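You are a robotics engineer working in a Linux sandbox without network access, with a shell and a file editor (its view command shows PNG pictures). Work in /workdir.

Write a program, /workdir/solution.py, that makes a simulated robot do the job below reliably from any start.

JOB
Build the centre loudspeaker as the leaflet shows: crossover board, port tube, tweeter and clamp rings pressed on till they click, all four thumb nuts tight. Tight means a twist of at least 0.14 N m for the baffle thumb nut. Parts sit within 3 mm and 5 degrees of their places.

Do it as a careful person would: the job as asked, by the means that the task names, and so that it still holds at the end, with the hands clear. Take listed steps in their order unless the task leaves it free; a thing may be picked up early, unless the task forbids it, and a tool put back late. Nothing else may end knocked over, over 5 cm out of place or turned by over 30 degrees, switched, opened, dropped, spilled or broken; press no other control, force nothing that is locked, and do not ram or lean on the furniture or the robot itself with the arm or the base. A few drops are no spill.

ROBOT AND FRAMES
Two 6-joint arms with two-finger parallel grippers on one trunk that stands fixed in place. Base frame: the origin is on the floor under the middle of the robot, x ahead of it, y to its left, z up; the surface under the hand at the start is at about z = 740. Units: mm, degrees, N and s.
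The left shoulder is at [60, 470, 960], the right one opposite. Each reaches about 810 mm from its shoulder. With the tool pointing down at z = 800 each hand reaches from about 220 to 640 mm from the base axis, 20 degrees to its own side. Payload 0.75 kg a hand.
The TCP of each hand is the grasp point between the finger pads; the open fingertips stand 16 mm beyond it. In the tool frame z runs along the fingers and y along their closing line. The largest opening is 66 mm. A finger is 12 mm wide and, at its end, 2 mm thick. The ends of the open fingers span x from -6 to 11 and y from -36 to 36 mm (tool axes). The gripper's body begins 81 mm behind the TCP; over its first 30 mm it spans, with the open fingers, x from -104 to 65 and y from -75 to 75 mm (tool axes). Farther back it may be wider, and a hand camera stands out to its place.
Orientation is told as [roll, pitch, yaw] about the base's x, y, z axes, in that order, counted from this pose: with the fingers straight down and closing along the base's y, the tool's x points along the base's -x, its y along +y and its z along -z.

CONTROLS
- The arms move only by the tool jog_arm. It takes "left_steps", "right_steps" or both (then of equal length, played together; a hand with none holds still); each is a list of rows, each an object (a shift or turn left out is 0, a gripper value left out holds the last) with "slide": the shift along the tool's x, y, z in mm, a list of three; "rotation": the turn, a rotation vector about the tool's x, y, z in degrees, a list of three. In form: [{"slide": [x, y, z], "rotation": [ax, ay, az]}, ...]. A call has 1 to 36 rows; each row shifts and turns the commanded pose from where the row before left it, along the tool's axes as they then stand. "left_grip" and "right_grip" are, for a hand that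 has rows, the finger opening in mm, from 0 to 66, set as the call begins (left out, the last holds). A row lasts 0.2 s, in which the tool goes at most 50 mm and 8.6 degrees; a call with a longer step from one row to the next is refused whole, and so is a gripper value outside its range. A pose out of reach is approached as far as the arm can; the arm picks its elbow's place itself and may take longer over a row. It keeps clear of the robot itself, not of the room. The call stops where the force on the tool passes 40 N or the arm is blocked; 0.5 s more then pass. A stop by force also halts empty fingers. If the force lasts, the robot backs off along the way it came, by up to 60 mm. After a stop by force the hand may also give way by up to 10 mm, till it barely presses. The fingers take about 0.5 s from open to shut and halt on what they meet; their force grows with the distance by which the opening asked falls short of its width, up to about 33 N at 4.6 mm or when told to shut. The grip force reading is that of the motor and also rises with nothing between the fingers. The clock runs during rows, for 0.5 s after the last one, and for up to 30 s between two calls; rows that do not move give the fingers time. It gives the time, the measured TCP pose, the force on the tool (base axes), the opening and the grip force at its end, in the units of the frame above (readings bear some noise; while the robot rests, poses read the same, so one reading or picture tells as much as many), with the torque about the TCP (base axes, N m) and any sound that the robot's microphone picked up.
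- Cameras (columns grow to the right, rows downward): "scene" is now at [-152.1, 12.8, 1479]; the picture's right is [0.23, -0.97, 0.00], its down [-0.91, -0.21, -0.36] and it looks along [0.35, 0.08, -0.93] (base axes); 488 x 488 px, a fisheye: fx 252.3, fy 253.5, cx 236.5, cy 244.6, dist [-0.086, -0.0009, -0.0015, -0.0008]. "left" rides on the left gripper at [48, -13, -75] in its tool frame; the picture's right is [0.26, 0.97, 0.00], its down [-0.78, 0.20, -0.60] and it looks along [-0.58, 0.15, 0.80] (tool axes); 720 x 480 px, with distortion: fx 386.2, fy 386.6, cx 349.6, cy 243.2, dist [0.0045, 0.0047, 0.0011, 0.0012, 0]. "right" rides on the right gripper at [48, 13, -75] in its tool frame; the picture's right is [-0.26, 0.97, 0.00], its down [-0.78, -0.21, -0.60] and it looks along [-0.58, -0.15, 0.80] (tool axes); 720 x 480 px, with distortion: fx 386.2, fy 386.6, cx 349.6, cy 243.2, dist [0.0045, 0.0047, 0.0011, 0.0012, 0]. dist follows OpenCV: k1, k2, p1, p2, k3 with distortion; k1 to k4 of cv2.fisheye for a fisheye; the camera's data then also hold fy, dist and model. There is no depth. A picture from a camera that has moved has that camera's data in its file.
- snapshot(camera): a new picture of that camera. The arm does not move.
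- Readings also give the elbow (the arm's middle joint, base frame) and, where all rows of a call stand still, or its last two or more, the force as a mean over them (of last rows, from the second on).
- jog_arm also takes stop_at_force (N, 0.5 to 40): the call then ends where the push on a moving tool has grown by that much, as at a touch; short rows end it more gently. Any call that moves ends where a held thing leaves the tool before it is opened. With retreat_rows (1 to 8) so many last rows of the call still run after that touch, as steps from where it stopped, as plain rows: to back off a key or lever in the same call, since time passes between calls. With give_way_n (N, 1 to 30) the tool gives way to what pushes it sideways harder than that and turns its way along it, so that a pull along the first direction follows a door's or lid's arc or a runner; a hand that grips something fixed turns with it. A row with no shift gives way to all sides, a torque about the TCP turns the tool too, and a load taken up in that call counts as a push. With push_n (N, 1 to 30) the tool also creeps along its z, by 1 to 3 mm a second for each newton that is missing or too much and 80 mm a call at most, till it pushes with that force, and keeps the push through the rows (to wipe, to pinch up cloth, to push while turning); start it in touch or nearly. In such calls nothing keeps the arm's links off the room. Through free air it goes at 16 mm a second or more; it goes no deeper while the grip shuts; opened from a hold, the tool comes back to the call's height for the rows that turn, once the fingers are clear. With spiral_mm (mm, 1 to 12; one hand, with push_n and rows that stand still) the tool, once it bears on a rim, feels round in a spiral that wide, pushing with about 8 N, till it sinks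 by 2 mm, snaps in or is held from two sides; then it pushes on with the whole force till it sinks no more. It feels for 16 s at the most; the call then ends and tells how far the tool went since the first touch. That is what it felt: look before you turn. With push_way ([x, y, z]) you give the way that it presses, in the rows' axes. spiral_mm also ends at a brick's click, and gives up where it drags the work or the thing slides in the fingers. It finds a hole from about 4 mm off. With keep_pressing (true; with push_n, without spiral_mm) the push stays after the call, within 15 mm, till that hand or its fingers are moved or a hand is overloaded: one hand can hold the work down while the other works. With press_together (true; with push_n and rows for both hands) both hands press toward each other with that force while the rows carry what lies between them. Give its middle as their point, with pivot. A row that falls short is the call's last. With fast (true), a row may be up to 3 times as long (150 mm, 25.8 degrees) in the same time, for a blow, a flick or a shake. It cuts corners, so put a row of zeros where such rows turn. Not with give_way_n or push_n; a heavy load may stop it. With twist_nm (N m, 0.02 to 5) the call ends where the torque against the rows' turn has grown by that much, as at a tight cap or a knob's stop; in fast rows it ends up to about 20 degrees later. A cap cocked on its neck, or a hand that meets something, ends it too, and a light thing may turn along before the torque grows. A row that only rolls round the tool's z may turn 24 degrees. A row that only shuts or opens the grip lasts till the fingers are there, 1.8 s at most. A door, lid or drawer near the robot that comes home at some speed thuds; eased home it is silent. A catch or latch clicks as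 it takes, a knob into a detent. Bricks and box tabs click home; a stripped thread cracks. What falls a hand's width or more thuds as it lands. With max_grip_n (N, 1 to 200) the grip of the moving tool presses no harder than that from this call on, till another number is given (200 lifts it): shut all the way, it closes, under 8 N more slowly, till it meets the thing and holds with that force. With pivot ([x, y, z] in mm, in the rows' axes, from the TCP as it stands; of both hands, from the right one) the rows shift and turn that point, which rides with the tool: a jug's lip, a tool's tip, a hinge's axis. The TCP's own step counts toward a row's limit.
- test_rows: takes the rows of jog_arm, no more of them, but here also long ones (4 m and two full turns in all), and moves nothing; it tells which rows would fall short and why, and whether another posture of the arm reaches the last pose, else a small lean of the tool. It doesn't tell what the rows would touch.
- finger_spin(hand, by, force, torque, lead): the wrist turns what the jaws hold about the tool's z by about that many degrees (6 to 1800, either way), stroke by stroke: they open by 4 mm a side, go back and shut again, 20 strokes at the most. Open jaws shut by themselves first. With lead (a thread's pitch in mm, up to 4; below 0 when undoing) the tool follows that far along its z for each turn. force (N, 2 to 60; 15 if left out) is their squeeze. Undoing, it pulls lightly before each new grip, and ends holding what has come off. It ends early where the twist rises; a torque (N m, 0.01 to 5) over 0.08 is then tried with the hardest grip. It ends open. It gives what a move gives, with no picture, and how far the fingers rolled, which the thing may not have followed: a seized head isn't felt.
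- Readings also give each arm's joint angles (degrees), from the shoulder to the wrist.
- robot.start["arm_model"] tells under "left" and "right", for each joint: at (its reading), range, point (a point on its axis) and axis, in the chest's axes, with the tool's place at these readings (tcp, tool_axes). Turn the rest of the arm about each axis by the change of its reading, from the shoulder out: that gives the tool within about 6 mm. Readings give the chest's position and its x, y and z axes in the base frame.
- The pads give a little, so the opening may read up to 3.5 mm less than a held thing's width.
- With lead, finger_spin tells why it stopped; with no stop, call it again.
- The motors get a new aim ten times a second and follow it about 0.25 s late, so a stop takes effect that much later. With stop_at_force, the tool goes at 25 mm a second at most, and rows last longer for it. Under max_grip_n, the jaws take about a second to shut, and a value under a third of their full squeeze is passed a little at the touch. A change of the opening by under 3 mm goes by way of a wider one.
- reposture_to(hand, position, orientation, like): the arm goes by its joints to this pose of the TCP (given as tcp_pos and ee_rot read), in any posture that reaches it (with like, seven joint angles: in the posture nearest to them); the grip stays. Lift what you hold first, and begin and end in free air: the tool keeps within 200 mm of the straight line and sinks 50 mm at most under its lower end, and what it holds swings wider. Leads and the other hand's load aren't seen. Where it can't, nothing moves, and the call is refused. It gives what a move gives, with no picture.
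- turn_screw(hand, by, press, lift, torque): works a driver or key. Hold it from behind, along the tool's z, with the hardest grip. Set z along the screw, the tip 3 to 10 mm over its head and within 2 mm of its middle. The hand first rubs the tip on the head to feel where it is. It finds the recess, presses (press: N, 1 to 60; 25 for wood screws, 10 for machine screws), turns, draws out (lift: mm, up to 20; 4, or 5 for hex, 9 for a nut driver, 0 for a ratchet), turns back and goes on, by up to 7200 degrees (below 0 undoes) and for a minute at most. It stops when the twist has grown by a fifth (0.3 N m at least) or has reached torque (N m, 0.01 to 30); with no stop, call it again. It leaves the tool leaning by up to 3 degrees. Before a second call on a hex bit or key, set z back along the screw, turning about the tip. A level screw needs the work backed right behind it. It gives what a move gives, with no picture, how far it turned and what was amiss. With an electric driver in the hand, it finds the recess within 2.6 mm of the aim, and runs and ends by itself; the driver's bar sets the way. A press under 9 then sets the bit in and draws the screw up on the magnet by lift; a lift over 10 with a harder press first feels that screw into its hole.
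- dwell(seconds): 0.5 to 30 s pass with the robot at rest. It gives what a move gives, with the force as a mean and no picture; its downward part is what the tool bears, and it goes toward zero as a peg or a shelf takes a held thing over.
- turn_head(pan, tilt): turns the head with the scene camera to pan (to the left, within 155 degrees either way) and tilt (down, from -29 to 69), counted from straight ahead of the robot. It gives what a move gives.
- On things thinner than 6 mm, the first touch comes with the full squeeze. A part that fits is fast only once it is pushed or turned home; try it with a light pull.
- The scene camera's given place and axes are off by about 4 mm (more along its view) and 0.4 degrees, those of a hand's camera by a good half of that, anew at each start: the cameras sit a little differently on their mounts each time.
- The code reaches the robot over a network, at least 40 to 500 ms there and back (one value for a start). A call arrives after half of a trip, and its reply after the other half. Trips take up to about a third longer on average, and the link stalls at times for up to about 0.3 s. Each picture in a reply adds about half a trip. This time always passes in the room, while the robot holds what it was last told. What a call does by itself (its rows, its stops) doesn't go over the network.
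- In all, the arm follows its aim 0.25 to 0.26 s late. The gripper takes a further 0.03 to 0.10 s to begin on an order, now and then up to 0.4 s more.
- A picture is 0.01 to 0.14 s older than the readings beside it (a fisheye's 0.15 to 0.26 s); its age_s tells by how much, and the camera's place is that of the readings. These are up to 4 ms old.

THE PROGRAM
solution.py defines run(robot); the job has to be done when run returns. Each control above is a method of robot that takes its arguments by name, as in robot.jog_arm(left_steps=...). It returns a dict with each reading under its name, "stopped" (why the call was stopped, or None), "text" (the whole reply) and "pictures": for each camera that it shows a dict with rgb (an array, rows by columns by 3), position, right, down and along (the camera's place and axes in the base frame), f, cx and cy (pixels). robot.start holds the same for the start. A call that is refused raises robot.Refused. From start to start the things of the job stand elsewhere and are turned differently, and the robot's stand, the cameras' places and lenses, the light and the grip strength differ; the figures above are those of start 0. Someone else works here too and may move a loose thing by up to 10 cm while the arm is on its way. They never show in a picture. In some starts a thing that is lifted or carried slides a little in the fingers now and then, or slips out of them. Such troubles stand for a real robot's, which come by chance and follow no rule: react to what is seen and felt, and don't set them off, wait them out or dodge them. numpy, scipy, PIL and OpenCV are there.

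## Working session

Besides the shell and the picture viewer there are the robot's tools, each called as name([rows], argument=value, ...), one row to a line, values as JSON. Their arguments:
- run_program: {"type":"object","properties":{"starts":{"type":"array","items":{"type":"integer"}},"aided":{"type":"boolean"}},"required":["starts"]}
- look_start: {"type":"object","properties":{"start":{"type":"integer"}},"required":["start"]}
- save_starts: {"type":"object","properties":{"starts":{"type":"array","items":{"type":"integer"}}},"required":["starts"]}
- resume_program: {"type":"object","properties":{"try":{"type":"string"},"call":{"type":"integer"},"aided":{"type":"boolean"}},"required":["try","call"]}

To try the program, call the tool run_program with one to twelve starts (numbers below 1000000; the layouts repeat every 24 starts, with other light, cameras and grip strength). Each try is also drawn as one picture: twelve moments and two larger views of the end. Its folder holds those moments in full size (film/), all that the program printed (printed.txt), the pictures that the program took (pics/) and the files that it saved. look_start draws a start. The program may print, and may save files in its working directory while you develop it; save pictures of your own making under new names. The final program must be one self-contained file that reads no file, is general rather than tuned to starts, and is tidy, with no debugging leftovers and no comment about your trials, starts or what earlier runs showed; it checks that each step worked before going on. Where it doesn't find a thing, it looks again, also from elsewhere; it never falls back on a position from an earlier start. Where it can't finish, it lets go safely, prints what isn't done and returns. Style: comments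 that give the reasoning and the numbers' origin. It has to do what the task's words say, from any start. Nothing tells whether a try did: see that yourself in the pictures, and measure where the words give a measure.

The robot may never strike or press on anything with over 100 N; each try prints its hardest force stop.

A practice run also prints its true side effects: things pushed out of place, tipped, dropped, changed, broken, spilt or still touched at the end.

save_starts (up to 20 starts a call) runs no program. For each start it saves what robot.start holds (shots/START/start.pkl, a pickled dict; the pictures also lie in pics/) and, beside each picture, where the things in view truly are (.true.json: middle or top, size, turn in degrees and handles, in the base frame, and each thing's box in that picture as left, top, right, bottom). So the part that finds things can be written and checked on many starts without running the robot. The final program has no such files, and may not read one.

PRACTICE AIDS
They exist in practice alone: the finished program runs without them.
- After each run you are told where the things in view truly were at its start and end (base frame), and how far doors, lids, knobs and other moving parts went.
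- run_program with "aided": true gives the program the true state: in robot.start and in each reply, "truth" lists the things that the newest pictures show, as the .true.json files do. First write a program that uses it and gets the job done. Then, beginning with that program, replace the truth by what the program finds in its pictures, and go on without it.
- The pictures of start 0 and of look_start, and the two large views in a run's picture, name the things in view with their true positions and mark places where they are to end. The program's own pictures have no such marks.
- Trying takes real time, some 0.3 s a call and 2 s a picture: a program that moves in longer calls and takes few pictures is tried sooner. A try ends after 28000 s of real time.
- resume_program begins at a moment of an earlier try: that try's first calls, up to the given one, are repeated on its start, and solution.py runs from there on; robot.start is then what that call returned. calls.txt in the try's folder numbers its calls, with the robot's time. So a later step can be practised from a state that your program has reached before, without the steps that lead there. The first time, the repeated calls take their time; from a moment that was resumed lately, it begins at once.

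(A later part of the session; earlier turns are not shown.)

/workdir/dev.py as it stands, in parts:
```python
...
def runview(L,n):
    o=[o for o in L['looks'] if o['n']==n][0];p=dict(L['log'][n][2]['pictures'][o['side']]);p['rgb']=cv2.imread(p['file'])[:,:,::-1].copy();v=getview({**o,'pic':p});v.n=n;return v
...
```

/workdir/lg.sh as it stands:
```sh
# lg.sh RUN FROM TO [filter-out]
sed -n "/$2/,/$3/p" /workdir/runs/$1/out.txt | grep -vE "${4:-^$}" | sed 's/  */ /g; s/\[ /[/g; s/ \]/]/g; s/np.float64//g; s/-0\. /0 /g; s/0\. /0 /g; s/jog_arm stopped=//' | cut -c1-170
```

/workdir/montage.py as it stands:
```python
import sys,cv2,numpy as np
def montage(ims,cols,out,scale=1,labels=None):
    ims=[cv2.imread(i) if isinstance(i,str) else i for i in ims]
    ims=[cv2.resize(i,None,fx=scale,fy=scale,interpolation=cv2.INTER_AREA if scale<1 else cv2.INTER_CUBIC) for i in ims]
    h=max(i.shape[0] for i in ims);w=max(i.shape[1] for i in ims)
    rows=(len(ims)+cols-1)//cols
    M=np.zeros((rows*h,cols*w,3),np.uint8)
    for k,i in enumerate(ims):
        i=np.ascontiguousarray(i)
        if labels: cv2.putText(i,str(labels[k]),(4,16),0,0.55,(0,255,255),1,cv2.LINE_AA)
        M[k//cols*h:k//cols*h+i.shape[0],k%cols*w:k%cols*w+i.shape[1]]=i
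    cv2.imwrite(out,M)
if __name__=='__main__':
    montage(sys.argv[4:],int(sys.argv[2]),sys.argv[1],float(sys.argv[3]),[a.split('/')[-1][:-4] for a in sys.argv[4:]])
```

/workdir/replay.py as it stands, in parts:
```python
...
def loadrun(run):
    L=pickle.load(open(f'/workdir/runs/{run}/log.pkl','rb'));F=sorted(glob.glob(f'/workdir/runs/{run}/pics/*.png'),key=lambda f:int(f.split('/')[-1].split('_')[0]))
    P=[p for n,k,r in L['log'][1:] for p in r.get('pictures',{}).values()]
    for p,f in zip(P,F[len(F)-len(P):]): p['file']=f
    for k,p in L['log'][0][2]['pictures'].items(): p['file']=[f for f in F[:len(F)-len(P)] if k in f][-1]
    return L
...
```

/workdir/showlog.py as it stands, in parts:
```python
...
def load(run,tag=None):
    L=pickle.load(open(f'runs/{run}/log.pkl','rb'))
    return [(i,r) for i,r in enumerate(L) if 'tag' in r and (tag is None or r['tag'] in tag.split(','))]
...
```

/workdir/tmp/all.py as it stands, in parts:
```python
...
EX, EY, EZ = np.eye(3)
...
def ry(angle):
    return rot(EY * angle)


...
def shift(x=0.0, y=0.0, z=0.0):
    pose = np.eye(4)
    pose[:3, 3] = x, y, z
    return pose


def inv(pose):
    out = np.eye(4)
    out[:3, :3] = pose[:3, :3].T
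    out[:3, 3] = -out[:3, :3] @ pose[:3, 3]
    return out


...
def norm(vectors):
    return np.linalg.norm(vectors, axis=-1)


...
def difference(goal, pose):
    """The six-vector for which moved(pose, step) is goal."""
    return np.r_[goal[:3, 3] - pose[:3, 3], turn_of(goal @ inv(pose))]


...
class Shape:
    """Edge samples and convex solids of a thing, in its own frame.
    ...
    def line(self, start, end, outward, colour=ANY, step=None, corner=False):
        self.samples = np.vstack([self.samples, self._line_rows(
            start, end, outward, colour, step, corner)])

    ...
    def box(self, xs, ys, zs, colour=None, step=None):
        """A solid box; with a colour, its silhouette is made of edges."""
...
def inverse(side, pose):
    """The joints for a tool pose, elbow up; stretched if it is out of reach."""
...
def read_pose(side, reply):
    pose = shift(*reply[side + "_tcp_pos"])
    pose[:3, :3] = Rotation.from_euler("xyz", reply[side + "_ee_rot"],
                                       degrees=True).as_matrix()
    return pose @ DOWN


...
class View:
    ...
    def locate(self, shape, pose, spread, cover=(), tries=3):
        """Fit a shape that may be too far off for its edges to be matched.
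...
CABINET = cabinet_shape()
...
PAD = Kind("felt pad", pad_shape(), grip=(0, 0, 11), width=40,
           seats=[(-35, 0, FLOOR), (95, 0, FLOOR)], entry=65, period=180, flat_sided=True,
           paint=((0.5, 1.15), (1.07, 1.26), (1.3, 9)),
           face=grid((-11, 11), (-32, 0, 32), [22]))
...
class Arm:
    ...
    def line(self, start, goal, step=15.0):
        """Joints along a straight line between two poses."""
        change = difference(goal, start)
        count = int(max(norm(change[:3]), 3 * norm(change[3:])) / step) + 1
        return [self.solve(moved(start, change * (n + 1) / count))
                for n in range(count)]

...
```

```bash
cd /workdir; sh lg.sh 020_start20 "STEP crossover" "checkpoint board1" "cab |watch|press [48]" | head -70; cat show.py; cat t40.py
```

```text
STEP crossover board 275
 pick crossover board left lean 10 gap 49.5 miss [0.4 -0.2 -0.1] 285
 hold 0.09 0.89 93 gap 26.9 [2. -0.1 0.5 0.2 0 -0.1] 288
 hold 0.88 0.89 93 gap 26.9 [0 0 0 0 0.1 -0.1] 291
 hold 0.93 0.93 97 gap 26.9 293
 over 2.5 [-0.7 -0.1 6.2 0.2 0.2 -0.1]
 lower -2 [0.2 1.4 1.9 0.2 -0.2 0.1] [-4. 8. 6.] 298
 press 12.0 [26.7 -3.4 27.3] [-2. 5. 15.] 26.9
 hold 0.91 0.91 95 gap 26.9 305
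 over 3 [0.3 -0.4 5.2 0 -0.1 -0.1]
 lower -2 [-0.1 1.8 1.8 0.3 0 0.1] [-5. 10 6.] 309
 press 12.0 [26.4 -3. 27.3] [-4. 6. 14.] 26.9
 hold 0.73 0.73 76 gap 26.9 316
 over 2.5 [-0.1 0.6 6.8 -0.1 0.2 -0.]
 lower -2 [0.2 1.5 1.6 0.2 -0.3 -0.1] [1. 1. 7.] 321
 press 12.0 [27.1 -2.7 27.4] [3. -4. 16.] 26.9
 hold 0.77 0.93 98 gap 26.9 [-0.3 0 0 0.1 -0.7 -0.1] 328
 over 2.5 [-0.4 -0.4 6.1 -0.1 0.2 -0.1]
 lower -2 [1.6 0.8 3.6 0.2 -0.3 0.2] [0 0 4.] 333
 hold 0.83 0.90 94 gap 26.9 [0.2 -0.3 -0.6 0.2 -0.2 -0.2] 336
 hold 0.74 0.91 96 gap 26.9 [-0.3 0.3 0.6 -0.1 -0.2 0.2] 338
 over 2.5 [0.8 0.4 6. 0.1 0 -0.1]
 lower -2 [2.1 1.5 3.9 0.3 -0.6 -0.2] [-4. 9. 6.] 344
 hold 0.89 0.89 94 gap 26.9 347
 over 3 [-0.6 0 7.2 0 0.2 -0.2]
 lower -2 [0.3 2.8 4.5 0.5 0 -0.3] [-4. 8. 9.] 351
 hold 0.95 0.95 101 gap 26.9 354
 over 2.5 [-0.7 -0.4 5.9 0 0.2 -0.]
 lower -2 [0.5 0.6 4.8 0.2 -0.2 -0.2] [-5. 8. 12.] 360
 hold 0.94 0.94 100 gap 26.9 363
 over 2.5 [-0.2 -0.6 6.7 0 0 -0.]
 lower -2 [-0.1 0 2.1 0 0.1 -0.2] [-8. 13. 10.] 368
 press 12.0 [27. -2.5 28.1] [0 1. 17.] 26.8
 hold 0.82 0.92 97 gap 26.9 [-0.1 -0.1 -0.2 0 -0.7 -0.2] 375
 hold 0.92 0.92 97 gap 26.9 377
 over 2.5 [-0.4 0.7 7.1 0.1 0.3 -0.1]
 lower -2 [0 1.5 5.5 0.4 0 -0.] [-6. 13. 13.] 383
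 hold 0.61 0.93 99 gap 26.9 [-0.4 0.1 0.1 0 -0.9 0.] 386
 over 3 [-0.6 -0.4 8.2 0.1 0 -0.]
 lower -2 [0.7 2.3 5.4 0.4 -0.3 -0.1] [-6. 13. 12.] 390
 hold 0.60 0.92 98 gap 26.9 [-0.4 0 0 0.1 -1. -0.] 393
 over 2.5 [-0.3 2.5 8. 0.3 0.3 -0.1]
 lower -2 [1.4 5. 5.3 0.5 -0.5 -0.1] [5. -1. 14.] 399
 hold 0.98 0.98 104 gap 26.9 402
 over 2.5 [-0.3 1.4 8.6 0.1 0.2 -0.3]
 lower -2 [1.7 4.2 5.3 0.5 -0.5 -0.4] [6. -3. 14.] 408
Trying again: the crossover board does not go in.
 at 409
 hold 1.00 1.00 106 gap 26.9 411
 pick crossover board left lean 0 gap 49.5 miss [1. -0.9 1.2] 425
 hold 0.14 0.83 96 gap 26.9 [-1.6 0 0.4 0 0.1 1.3] 428
 hold 0.83 0.83 96 gap 26.9 [0 0 0.1 -0.1 -0.1 0.] 430
 hold 0.78 0.78 91 gap 26.9 432
 over 2.5 [-0.5 0.5 7. 0 0.2 0.]
 lower -2 [1.5 2. 4.3 0.4 -0.3 -0.2] [3. -4. 14.] 438
 hold 0.77 0.77 89 gap 26.9 441
 over 3 [-0.5 -0.2 5.4 -0.2 0.3 0.1]
 [445] None heard=snap
 lower -2 [0.1 0.9 -0.9 0.1 -0.2 0.1] [2. -2. 8.] 445
 seen 0.79 140 [0 0.3 -1. 0.1 -0.2 0.2] 449
 TRUE board [([30.0, 0.0, 25.0], [14.0, 36.0], 0, 1)]
== checkpoint board1 call 449 real 829
"""show.py RUN cols scale n... (a-b ranges; suffix c: crop round fit, r: raw)"""
import sys,cv2,numpy as np,os
from replay import loadrun
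from montage import montage
L=loadrun(sys.argv[1]);ims=[];lab=[]
for a in sys.argv[4:]:
    mode=a.lstrip('0123456789-');r=[int(x) for x in a[:len(a)-len(mode)].split('-')]
    for n in range(r[0],min(r[-1]+1,len(L['log']))):
        for p in L['log'][n][2].get('pictures',{}).values():
            im=cv2.imread(p['file']);F=[f for f in L['fits'] if f[0]==n];A=np.array([[1.,0,0],[0,1,0]]);size=im.shape[1::-1]
            if 'c' in mode: A=np.array([[2.,0,-360],[0,2,-60]]);size=(680,640)
            im=cv2.warpAffine(im,A,size,flags=cv2.INTER_CUBIC)
            if 'g' in mode: im=(255*(im/255)**.55).astype(np.uint8)
            for k,f in enumerate(F*('r' not in mode)):
                for q in f[1].astype(float)@A[:,:2]+A[:,2]: cv2.circle(im,tuple((q*16).astype(int).tolist()),16,[(255,255,0),(255,0,255),(0,255,0),(0,0,255)][k%4],-1,cv2.LINE_AA,4)
            ims.append(im);lab.append('%d '%n+' '.join('%.2f'%f[2] for f in F[:5]))
if os.path.exists('tmp/m.png'): os.remove('tmp/m.png')
montage(ims,int(sys.argv[2]),'tmp/m.png',float(sys.argv[3]),lab);print(len(ims))
from dev import *
for run,a,z in (('020_start20',290,409),('020_start20',429,450)):
    L=pickle.load(open(f'runs/{run}/log.pkl','rb'));R=[]
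    for n in range(a,z):
        F=[f for f in L['fits'] if f[0]==n];T=L['log'][n][2].get('truth') or []
        c=[t for t in T if 'cabinet' in t['name']];b=[t for t in T if 'board' in t['name']]
        if len(F)>=2 and b:
            C,B=(F[-1][4],F[-2][4]) if n<449 else (F[0][4],F[1][4]);b=b[0]
            print(n,'B',(apply(B,(0,0,11))-b['centre']).round(1),round(heading(B[:,0]),1),b['yaw'],round(tilt_of(B),1),b['tilt'],'C',c and ((apply(C,(-6,0,48))-c[0]['centre']).round(1),c[0]['yaw']),round(heading(C[:,0]),1))
print(b)
```

```bash
cd /workdir; python3 show.py 020_start3 3 0.7 322cg 322cgr 294cg
```

```text
3
```

View /workdir/tmp/m.png

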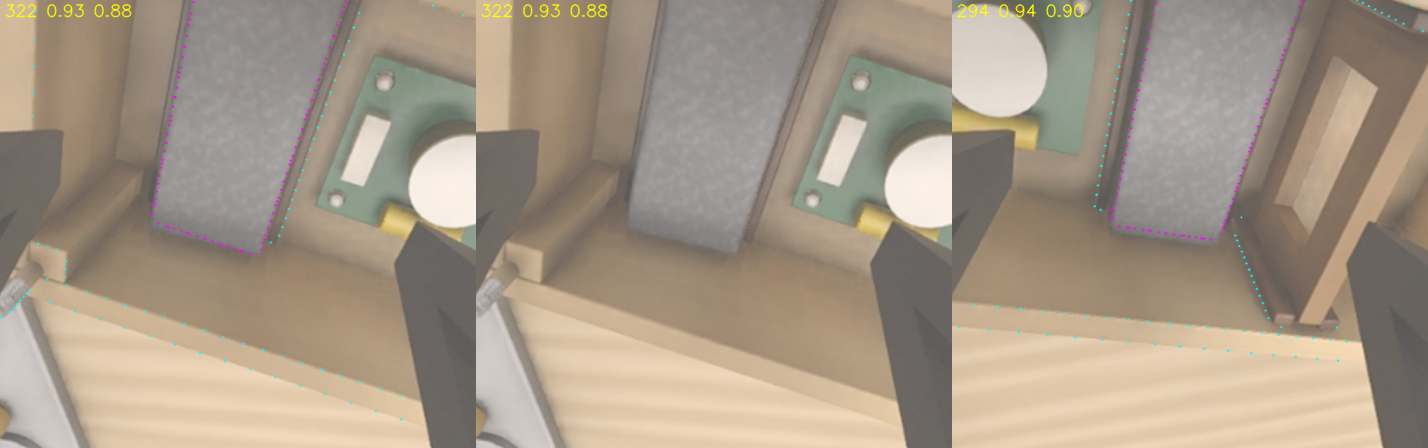

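```bash
cd /workdir; sh lg.sh 020_start3 "checkpoint nut1" "checkpoint nut2" "watch|hold" | cut -c1-110 | tail -n +8 | tr '\n' '|'
```

```text
 over 2.5 [1.2 0.4 13.6 -0.1 -0.2 0.3]| lower 4.0 [-0.4 0.5 5.9 0 0.1 0.2] [3. 3. 9.] 492| cab 0.89 187 [1. -0.4 0 0.1]| seen 0.88 114 [-0.1 -0.7 -1.2 -0.1 -0.5 -0.] 496| cab 0.90 149 [0 0.4 0 -0.]| nut 0.83 108 6.0 [-0.6 -0.1 5.7] 498| cab 0.86 90 [0.9 0.2 0 -0.5]| nut 0.90 117 6.0 [-0.1 0.2 5.8] 501| cab 0.85 66 [0.4 -0.6 -0.1 -0.1]| nut 0.91 118 5.1 [0 0.2 5.4] 506| cab 0.83 64 [0.4 0.3 -0.1 -0.2]| nut 0.91 118 4.2 [0 0.3 4.5] 512| cab 0.86 67 [-0.2 -0.5 0.2 0.]| nut 0.91 118 3.3 [0.1 0.2 3.4] 517| cab 0.86 66 [0.1 -0.9 -0.1 0.1]| nut 0.89 110 2.4 [0.1 0.2 2.7] 523| cab 0.87 83 [-0.3 0 -0.1 -0.2]| nut 0.92 119 1.5 [0 0.3 1.5] 527| cab 0.04 3 [-2.3 0.4 0 -0.4]| cab 0.80 40 [-14.9 3.3 0.2 -3.4]| nut 0.20 19 0.6 [-4.7 1.5 1.] 531| cab 0.11 19 [-1.9 0 0 -0.]| cab 0.87 123 [-19.1 5.6 0.7 -6.7]| nut 0.00 0 0 [0 0 0.] 536| twists [] 0.1 540| cab 0.15 10 [1.6 -4.2 -0.7 0.4]| cab 0.15 15 [-1.3 -18.5 -0.8 -1.8]| nut 0.22 20 0 [3.6 -2.5 -0.2] 543| cab 0.11 17 [2.9 -3.1 -1.2 0.3]| cab 0.88 123 [-18.3 0.8 -0.2 -8.7]| nut 0.00 0 0 [0 0 0.] 549| twists [] 0.0 553| cab 0.06 3 [-2.5 0.1 -0.5 -0.3]| cab 0.32 21 [-18.2 4.4 -0.7 -2.6]| nut 0.15 16 0 [2.6 1.4 -0.2] 556| cab 0.07 9 [-0.8 2.4 -0.4 -0.2]| cab 0.83 124 [-18.8 1.3 -0.2 -9.3]| nut 0.00 0 0 [0 0 0.] 562| twists [] 0.0 566| cab 0.17 9 [-6.1 0.3 -0.2 -0.5]| cab 0.52 24 [-17.6 11.3 -0.3 -4.9]| nut 0.12 15 0 [0 5.9 -0.1] 569| cab 0.09 9 [-1.3 2. -0.3 -0.3]| cab 0.72 81 [-17.9 12.3 -0.1 -3.6]| nut 0.16 10 0 [-0.1 -0.1 -0.1] 575| twists [0.08 0.13 0.12 0.09] 16.9 583| cab 0.04 2 [0.4 0.3 -0.3 0.]| cab 0.21 9 [4.8 9. -0.3 -1.8]| nut 0.19 15 0 [4.1 -0.7 -0.2] 586| [590] stopped in row 21 (right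 hand): the torque grew by the amount asked; the commanded pose is now the meas| cab 0.15 19 [7. 1.2 -0.4 0.3]| cab 0.31 37 [4.1 -3.2 -0.3 3.9]| nut 0.95 124 0 [0.7 -5.4 -0.2] 592| twists [0.02 0.12 0.06 0.11 0.26 0.28] 18.3 602| cab 0.34 118 [5.8 -2.4 -0.3 -0.1]| cab 0.87 280 [10.6 -8.9 -0.2 -6.2]| nut 0.86 112 0 [0.5 -0.2 -0.3] 606| TRUE nut [([133.4, 43.8, 91.0], [84.0, 98.0], 0, 2), ([-134.6, -43.5, 91.0], [84.0, 98.0], 0, -66)]|== checkpoint nut2 call 606 real 992|
```

```bash
cd /workdir; cat dev.py replay.py
```

```text
import glob,pickle,sys,time,json
_src=''.join(open(f).read() for f in sorted(glob.glob('/workdir/src/[a-y]_*.py')))
N=lambda:0
open('/workdir/tmp/all.py','w').write(_src)
exec(compile(_src,'/workdir/tmp/all.py','exec'))
np.set_printoptions(suppress=True,linewidth=200,precision=2)
from montage import montage
def loadlog(run,tag=None):
    L=pickle.load(open(f'/workdir/runs/{run}/log.pkl','rb'))
    return [(i,r) for i,r in enumerate(L) if 'tag' in r and (tag is None or r['tag'] in tag.split(','))]
def darkmask(v):
    d=(v.smooth.max(2)<75).astype(np.uint8)
    d=cv2.morphologyEx(d,cv2.MORPH_OPEN,np.ones((7,7)))
    n,lab,st,_=cv2.connectedComponentsWithStats(d)
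    m=np.isin(lab,[i for i in range(1,n) if st[i,4]>15000])
    v.free=cv2.dilate(m.astype(np.uint8),np.ones((11,11)))==0
def draw(v,items,img=None,k=1):
    img=cv2.resize(v.rgb[:,:,::-1],None,fx=k,fy=k,interpolation=cv2.INTER_CUBIC) if img is None else img
    for n,(shape,pose) in enumerate(items):
        rows=v.visible(shape,pose)
        px=v.project(apply(pose,rows[:,:3]))
        for p in px[v.sees(px)]: cv2.circle(img,tuple((((p+.5)*k-.5)*16).astype(int).tolist()),14,[(255,255,0),(255,0,255),(0,255,0),(0,0,255)][n%4],-1,cv2.LINE_AA,4)
    return img
def truecab(T):
    t=[t for t in T if 'cabinet' in t['name']][0]
    return flat_pose(*t['centre'][:2],740,t['yaw'])@shift(6,0,0)
def bundle(make,dims,views,poses,free=None,rounds=(4,3,2,2),spread=(20,20,20,10,10,10),each=None):
    """fit the dims of a shape and its pose in each view"""
    free=free or list(dims); dims=dict(dims); poses=list(poses); pri=list(poses)
    for reach in rounds:
        sh=make(**dims); alt=[make(**{**dims,k:dims[k]+0.001}) for k in free]
        H=np.eye(len(free))*0.05;b=np.zeros(len(free));sq=[]
        for i,v in enumerate(views):
            poses[i]=v.fit(sh,poses[i],spread,reaches=(reach,reach),prior=pri[i]).pose;P=poses[i]
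            eye=apply(inv(P),v.camera[:3,3])
            def allrows(s):
                h=s.hides; s.hides=lambda p,e:np.zeros(len(p),bool); r=s.edges(eye); s.hides=h; return r
            rows=allrows(sh); keep=~sh.hides(rows[:,:3],eye)
            px,n=v.outline(rows,P); keep&=v.sees(px)
            if keep.sum()<20: continue
            off,w=v.match(px[keep],n[keep],rows[keep,9:12],reach); sq+=list(off[w>.2]); w=w/(1+(off/(0.4*reach))**2)
            A=[]
            for a in alt:
                r2=allrows(a)
                A.append(((v.project(apply(P,r2[:,:3]))-px)*n).sum(1)[keep]/0.001 if len(r2)==len(rows) else np.zeros(keep.sum()))
            A=np.array(A).T
            B=np.array([((v.project(apply(moved(P,e*0.01),rows[:,:3]))-px)*n).sum(1)[keep]/0.01 for e in np.eye(6)]).T
            Bi=np.linalg.inv(B.T@(B*w[:,None])+np.diag(1/np.square(spread)));AB=A.T@(B*w[:,None])
            H+=A.T@(A*w[:,None])-AB@Bi@AB.T;b+=A.T@(w*off)-AB@Bi@(B.T@(w*off)+difference(pri[i],P)/np.square(spread))
        d=np.linalg.solve(H,b)
        for k,x in zip(free,d): dims[k]+=float(x)
    print(' '.join('%s=%.2f(%.2f)'%(k,dims[k],s) for k,s in zip(free,np.sqrt(np.diag(np.linalg.inv(H))))),'median px %.2f'%np.median(np.abs(sq)))
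    return dims,poses
def scatter(x,y,c=None,title='',w=280,h=280):
    im=np.full((h,w,3),255,np.uint8);x0,x1,y0,y1=x.min(),x.max()+1e-9,y.min(),y.max()+1e-9
    f=lambda a,b:(int(10+(a-x0)/(x1-x0)*(w-20)),int(h-16-(b-y0)/(y1-y0)*(h-36)))
    cv2.line(im,f(0,y0),f(0,y1),(200,200,200));cv2.line(im,f(x0,0),f(x1,0),(200,200,200))
    cols=np.random.RandomState(3).randint(0,220,(40,3)).tolist();cols[:2]=[(255,0,0),(0,0,255)]
    for a,b,k in zip(x,y,np.zeros(len(x)) if c is None else c): cv2.circle(im,f(a,b),1,cols[int(k)],-1)
    cv2.putText(im,title+' y %.2f..%.2f'%(y0,y1),(4,12),0,.4,(0,0,0));cv2.putText(im,'x %.2f..%.2f'%(x0,x1),(4,h-3),0,.4,(0,0,0));cv2.rectangle(im,(0,0),(w,h),0)
    return im
def getview(o):
    v=View(o['pic'],o['camera']);v.free=clear_of_fingers(v,o['mount'],o['gap']);v.side=o['side'];return v
def tpose(t): return flat_pose(*t['centre'][:2],t['foot_top_z'][0],t['yaw'])
def crop(v,p,r,items=(),size=300):
    c=v.project(np.array(p,float));h=r*386/apply(inv(v.camera),p)[2];k=size/2/h
    A=np.array([[k,0,size/2-k*c[0]],[0,k,size/2-k*c[1]]]);img=cv2.warpAffine(v.rgb[:,:,::-1],A,(size,size),flags=cv2.INTER_CUBIC)
    for n,(shape,pose) in enumerate(items):
        px=v.project(apply(pose,v.visible(shape,pose)[:,:3]))
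        for q in px[v.sees(px)]*k+A[:,2]: cv2.circle(img,tuple((q*16).astype(int).tolist()),14,[(255,255,0),(255,0,255),(0,255,0),(0,0,255)][n%4],-1,cv2.LINE_AA,4)
    return img
def closeups(name,tilt=None):
    out=[]
    for o in pickle.load(open('/workdir/tmp/close.pkl','rb')):
        if name in o['t']['name'] and (tilt is None or bool(o['t']['tilt'])==tilt):
            o['pic']['rgb']=cv2.imread('/workdir/'+o['file'])[:,:,::-1].copy();v=getview(o);v.st=o['st'];out.append((v,o['t']))
    return out
from replay import loadrun
def runview(L,n):
    o=[o for o in L['looks'] if o['n']==n][0];p=dict(L['log'][n][2]['pictures'][o['side']]);p['rgb']=cv2.imread(p['file'])[:,:,::-1].copy();v=getview({**o,'pic':p});v.n=n;return v
def save(ims,cols,scale=1,labels=None):
    import os
    if os.path.exists('tmp/m.png'): os.remove('tmp/m.png')
    montage(ims,cols,'tmp/m.png',scale,labels)
import io
class _U(pickle.Unpickler):
    def persistent_load(s,k): return None if k=='ROBOT' else np.zeros((480,720,3),np.uint8) if k=='_BLANK' else globals()[k]
def state(L,name): return _U(io.BytesIO([c for c in L['check'] if name in (c[0],c[1])][0][2])).load()
"""replay.py RUN [file]: run a program offline on the recorded replies"""
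import sys,pickle,cv2,numpy as np
import glob
def loadrun(run):
    L=pickle.load(open(f'/workdir/runs/{run}/log.pkl','rb'));F=sorted(glob.glob(f'/workdir/runs/{run}/pics/*.png'),key=lambda f:int(f.split('/')[-1].split('_')[0]))
    P=[p for n,k,r in L['log'][1:] for p in r.get('pictures',{}).values()]
    for p,f in zip(P,F[len(F)-len(P):]): p['file']=f
    for k,p in L['log'][0][2]['pictures'].items(): p['file']=[f for f in F[:len(F)-len(P)] if k in f][-1]
    return L
class Done(BaseException):pass
class Fake:
    fake=1
    class Refused(Exception):pass
    def __init__(s,run,stop=None):
        s.log=loadrun(run)['log'];s.i=0;s.start=s.fat(s.log[0][2]);s.stop=stop
    def fat(s,r): return {**r,'pictures':{k:{**p,'rgb':cv2.imread(p['file'])[:,:,::-1].copy()} for k,p in r['pictures'].items()}}
    def __getattr__(s,n):
        def call(**kw):
            s.i+=1
            if s.i>=len(s.log) or s.log[s.i][0]!=n or s.i==s.stop: raise Done(s.i,n)
            if 'refused' in s.log[s.i][2]: raise s.Refused(s.log[s.i][2]['refused'])
            return s.fat(s.log[s.i][2])
        return call
if __name__=='__main__':
    f=sys.argv[2] if len(sys.argv)>2 else f'/workdir/runs/{sys.argv[1]}/solution.py'
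    exec(compile(open(f).read(),f,'exec'))
    try: run(Fake(sys.argv[1]))
    except Done as e: print('replay ended',e)
```

```bash
cd /workdir; cat > t41.py <<'E'
from dev import *
L=pickle.load(open(f'runs/{sys.argv[1]}/log.pkl','rb'))
for n in range(int(sys.argv[2]),int(sys.argv[3])):
    name,k,r=L['log'][n]
    if name=='snapshot':
        print(n,'snap',[(t['name'][-6:],t['centre'],t['yaw'],t['tilt']) for t in r.get('truth') or [] if any(w in t['name'] for w in sys.argv[4].split(','))]);continue
    s='left' if 'left_steps' in k else 'right'
    print(n,len(k[s+'_steps']),k.get(s+'_grip'),r[s+'_tcp_pos'],r[s+'_ee_rot'],r[s+'_force'],r[s+'_finger_gap'],np.round(inverse(s,read_pose(s,r))),(r['stopped'] or '')[:30])
E
python3 t41.py 020_start3 520 533 cabinet | sed 's/, / /g'; python3 show.py 020_start3 3 0.6 527r 531r 536r
```

```text
520 1 None [388.5 -100.1 843.8] [4.6 0.2 -142.2] [0.3 0.7 2.5] 32.2 [  50.   36.   79.   -5.   66. -166.] 
521 27 18.3 [388.4 -100.5 841.9] [4.3 -2.2 -113.4] [2.7 3.8 6.2] 19.4 [ 50.  36.  79.  -5.  66. 166.] 
522 19 32.0 [388.9 -102.6 840.5] [5.1 -0.1 -142.7] [2.7 3.3 4.2] 32.0 [  50.   36.   79.   -5.   66. -165.] 
523 snap [('abinet' [399.0 43.0 788.0] -113.0 0)]
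524 1 None [388.6 -100.5 846.3] [4.7 0.6 -142.1] [5.0 4.5 -5.2] 32.0 [  50.   35.   79.   -5.   66. -165.] 
525 27 18.3 [387.6 -99.6 847.5] [4.2 -1.7 -112.8] [1.9 2.5 -0.6] 19.1 [ 50.  35.  79.  -5.  66. 165.] 
526 19 32.0 [387.8 -99.2 848.8] [4.5 0.9 -143.1] [1.6 1.2 -4.5] 31.9 [  50.   35.   79.   -5.   66. -164.] 
527 snap [('abinet' [398.0 44.0 788.0] -113.0 0)]
528 1 None [387.5 -100.4 842.8] [4.9 0.2 -142.7] [0.8 2.7 3.5] 31.9 [  50.   36.   79.   -5.   66. -165.] 
529 27 18.3 [387.4 -100.7 841.3] [4.2 -2.3 -113.3] [-3.2 -2.7 3.9] 19.3 [ 50.  36.  79.  -5.  66. 166.] 
530 19 32.0 [390.6 -104.2 839.4] [5.2 -0.2 -142.9] [-0.9 -2.9 1.4] 32.0 [  50.   36.   79.   -5.   66. -165.] 
531 snap [('abinet' [387.0 46.0 788.0] -118.0 0)]
532 1 None [388.9 -101.0 845.3] [4.8 0.5 -142.3] [7.6 9.9 -2.7] 31.9 [  50.   36.   79.   -5.   66. -165.] 
3
```

View /workdir/tmp/m.png

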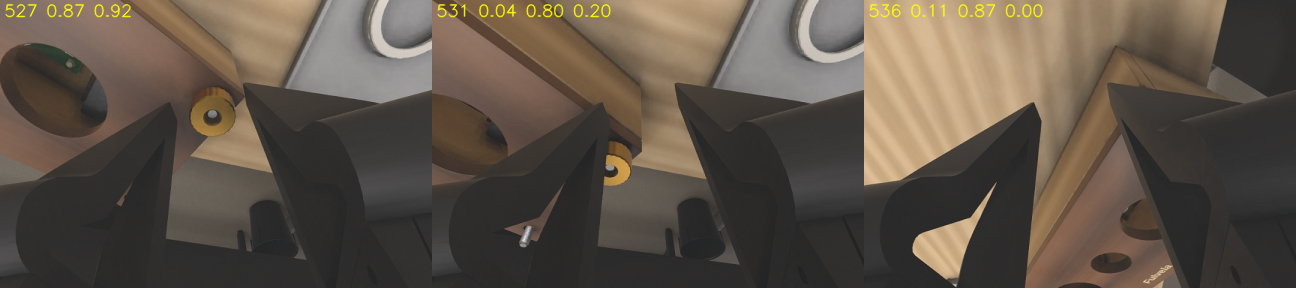

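```bash
cd /workdir; cat > t42.py <<'E'
from dev import *
import re
def pad2():
    shape = Shape(3.0)
    shape.box((-19.8, 19.8), (-43.9, 43.9), (0.5, 21.6))
    for s in (-1,1):
        shape.line((s*19.8,-43.9,21.6),(s*19.8,43.9,21.6),s*EX,step=4)
        shape.line((-19.8,s*43.9,21.6),(19.8,s*43.9,21.6),s*EY,step=1)
    return shape
P2=pad2()
for run in sorted(glob.glob('runs/020_*')):
    run=run[5:];L=loadrun(run);txt=open(f'runs/{run}/out.txt').read()
    for blk in txt.split('STEP ')[1:]:
        if not blk.startswith('felt'): continue
        for n in re.findall(r'seen .* (\d+)\n',blk):
            n=int(n);v=runview(L,n);F=[f for f in L['fits'] if f[0]==n];C=F[0][4]
            seat=min(PAD.seats,key=lambda s:norm((C@s-F[-1][4])[:3,3]))
            T=[t for t in L['log'][n][2]['truth'] if 'pad' in t['name'] and norm(t['centre']-(C@seat)[:3,3])<25]
            for sh in (PAD.shape,P2):
              out=[]
              for a in (0,8,-8):
                f=v.locate(sh,C@seat@shift(z=abs(a)*.35)@ry(a),(1.5,1.5,.4,.7,.7,.7),[(CABINET,C)]);out.append('%.2f %s'%(f.share,difference(inv(C)@f.pose,seat).round(1)[[0,1,2,4,5]]))
              print(run,n,T[0]['tilt'],out)
E
OMP_NUM_THREADS=1 python3 t42.py | sed 's/  */ /g'; grep -h -A1 -B1 -E "cab 0\.([0-4].|5[0-4]) |cab .... [0-5]?[0-9] " runs/020_start{0,15,20}/out.txt | cut -c1-90 | head -40
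```

```text
020_start0 291 0 ['0.99 [ 1.8 0.1 -0.6 -1. 0.1]', '0.54 [ 0.9 -1. 3. 8.3 0.1]', '0.88 [ 4.6 -2. 2.9 -6.6 0.2]']
020_start0 291 0 ['1.00 [ 1.7 0. -0.4 -0.6 0.1]', '0.54 [ 1. -1.5 2.9 8. 0.4]', '0.75 [ 4.6 -2. 2.8 -6.7 0.1]']
020_start0 319 0 ['0.72 [-0.4 -1.6 -0.3 0.2 0.1]', '0.77 [-3.7 -1.7 2.4 8.5 -0.1]', '0.85 [ 0.6 -1.6 2.6 -8. -0.4]']
020_start0 319 0 ['0.81 [-0.3 -0.5 -0.1 0. -0. ]', '0.59 [-3.5 -0.7 2.7 8. -0. ]', '0.75 [ 0.6 -2.1 2.7 -7.9 -0.4]']
020_start15 286 0 ['0.98 [ 1.9 -1.8 -0.6 -1.1 0.2]', '0.55 [ 0.8 -2.6 2.8 8.2 0. ]', '0.93 [ 4.6 -3.5 2.8 -6.5 0.1]']
020_start15 286 0 ['0.97 [ 1.8 -1.9 -0.5 -0.8 0.2]', '0.55 [ 1.3 -3.5 2.8 8. 0.8]', '0.95 [ 4.6 -3.6 2.8 -6.5 -0. ]']
020_start20 505 0 ['0.99 [ 2. -0. -0.5 -1. 0.2]', '0.69 [-0.8 -0.4 2.5 7.6 0.9]', '0.87 [ 4.7 -0.7 2.9 -6.6 0.1]']
020_start20 505 0 ['0.99 [ 1.8 -5.9 -0.6 -0.5 0.1]', '0.48 [ 1. -0.5 2.8 7.9 0.1]', '0.80 [ 4.7 -0.7 2.9 -6.7 -0. ]']
020_start3 294 0 ['0.99 [ 1.9 0.6 -0.5 -1. 0. ]', '0.55 [ 0.9 -1.2 2.8 8.1 0. ]', '0.90 [ 4.6 -1.3 3. -6.4 0. ]']
020_start3 294 0 ['0.98 [ 1.8 0.6 -0.4 -0.6 0.1]', '0.57 [ 0.9 -1.4 2.8 8. 0.1]', '0.83 [ 4.6 -1.2 2.9 -6.5 -0.1]']
020_start3 322 9 ['0.88 [-0.9 0.6 -0.1 -0. -0.3]', '0.90 [-3.6 -3. 2.8 7.3 -0.3]', '0.72 [ 1.4 -0.9 2.3 -8.3 -0.3]']
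020_start3 322 9 ['0.69 [-0.9 0.9 -0.1 -0.1 -0.2]', '0.79 [-3.7 -3. 2.7 7.5 0.2]', '0.76 [ 1.5 -1. 2.6 -8.2 0. ]']
  hold 0.94 0.95 84 gap 38.7 [ 0.  -0.  -0.1 -0.   0.   0. ] 305
  cab 0.94 51 [ 0.1  0.2 -0.3 -0.1]
  cab 0.86 31 [ 0.1  8.6 -0.5 -0.2]
  hold 0.92 0.92 81 gap 38.7  307
  cab 0.64 34 [ 0.3 -3.1 -0.6 -0.1]
  cab 0.59 24 [ 0.4  8.5 -0.5 -0.3]
  over 4 [ 0.1 -0.6 67.4 -0.  -0.  -0. ]
```

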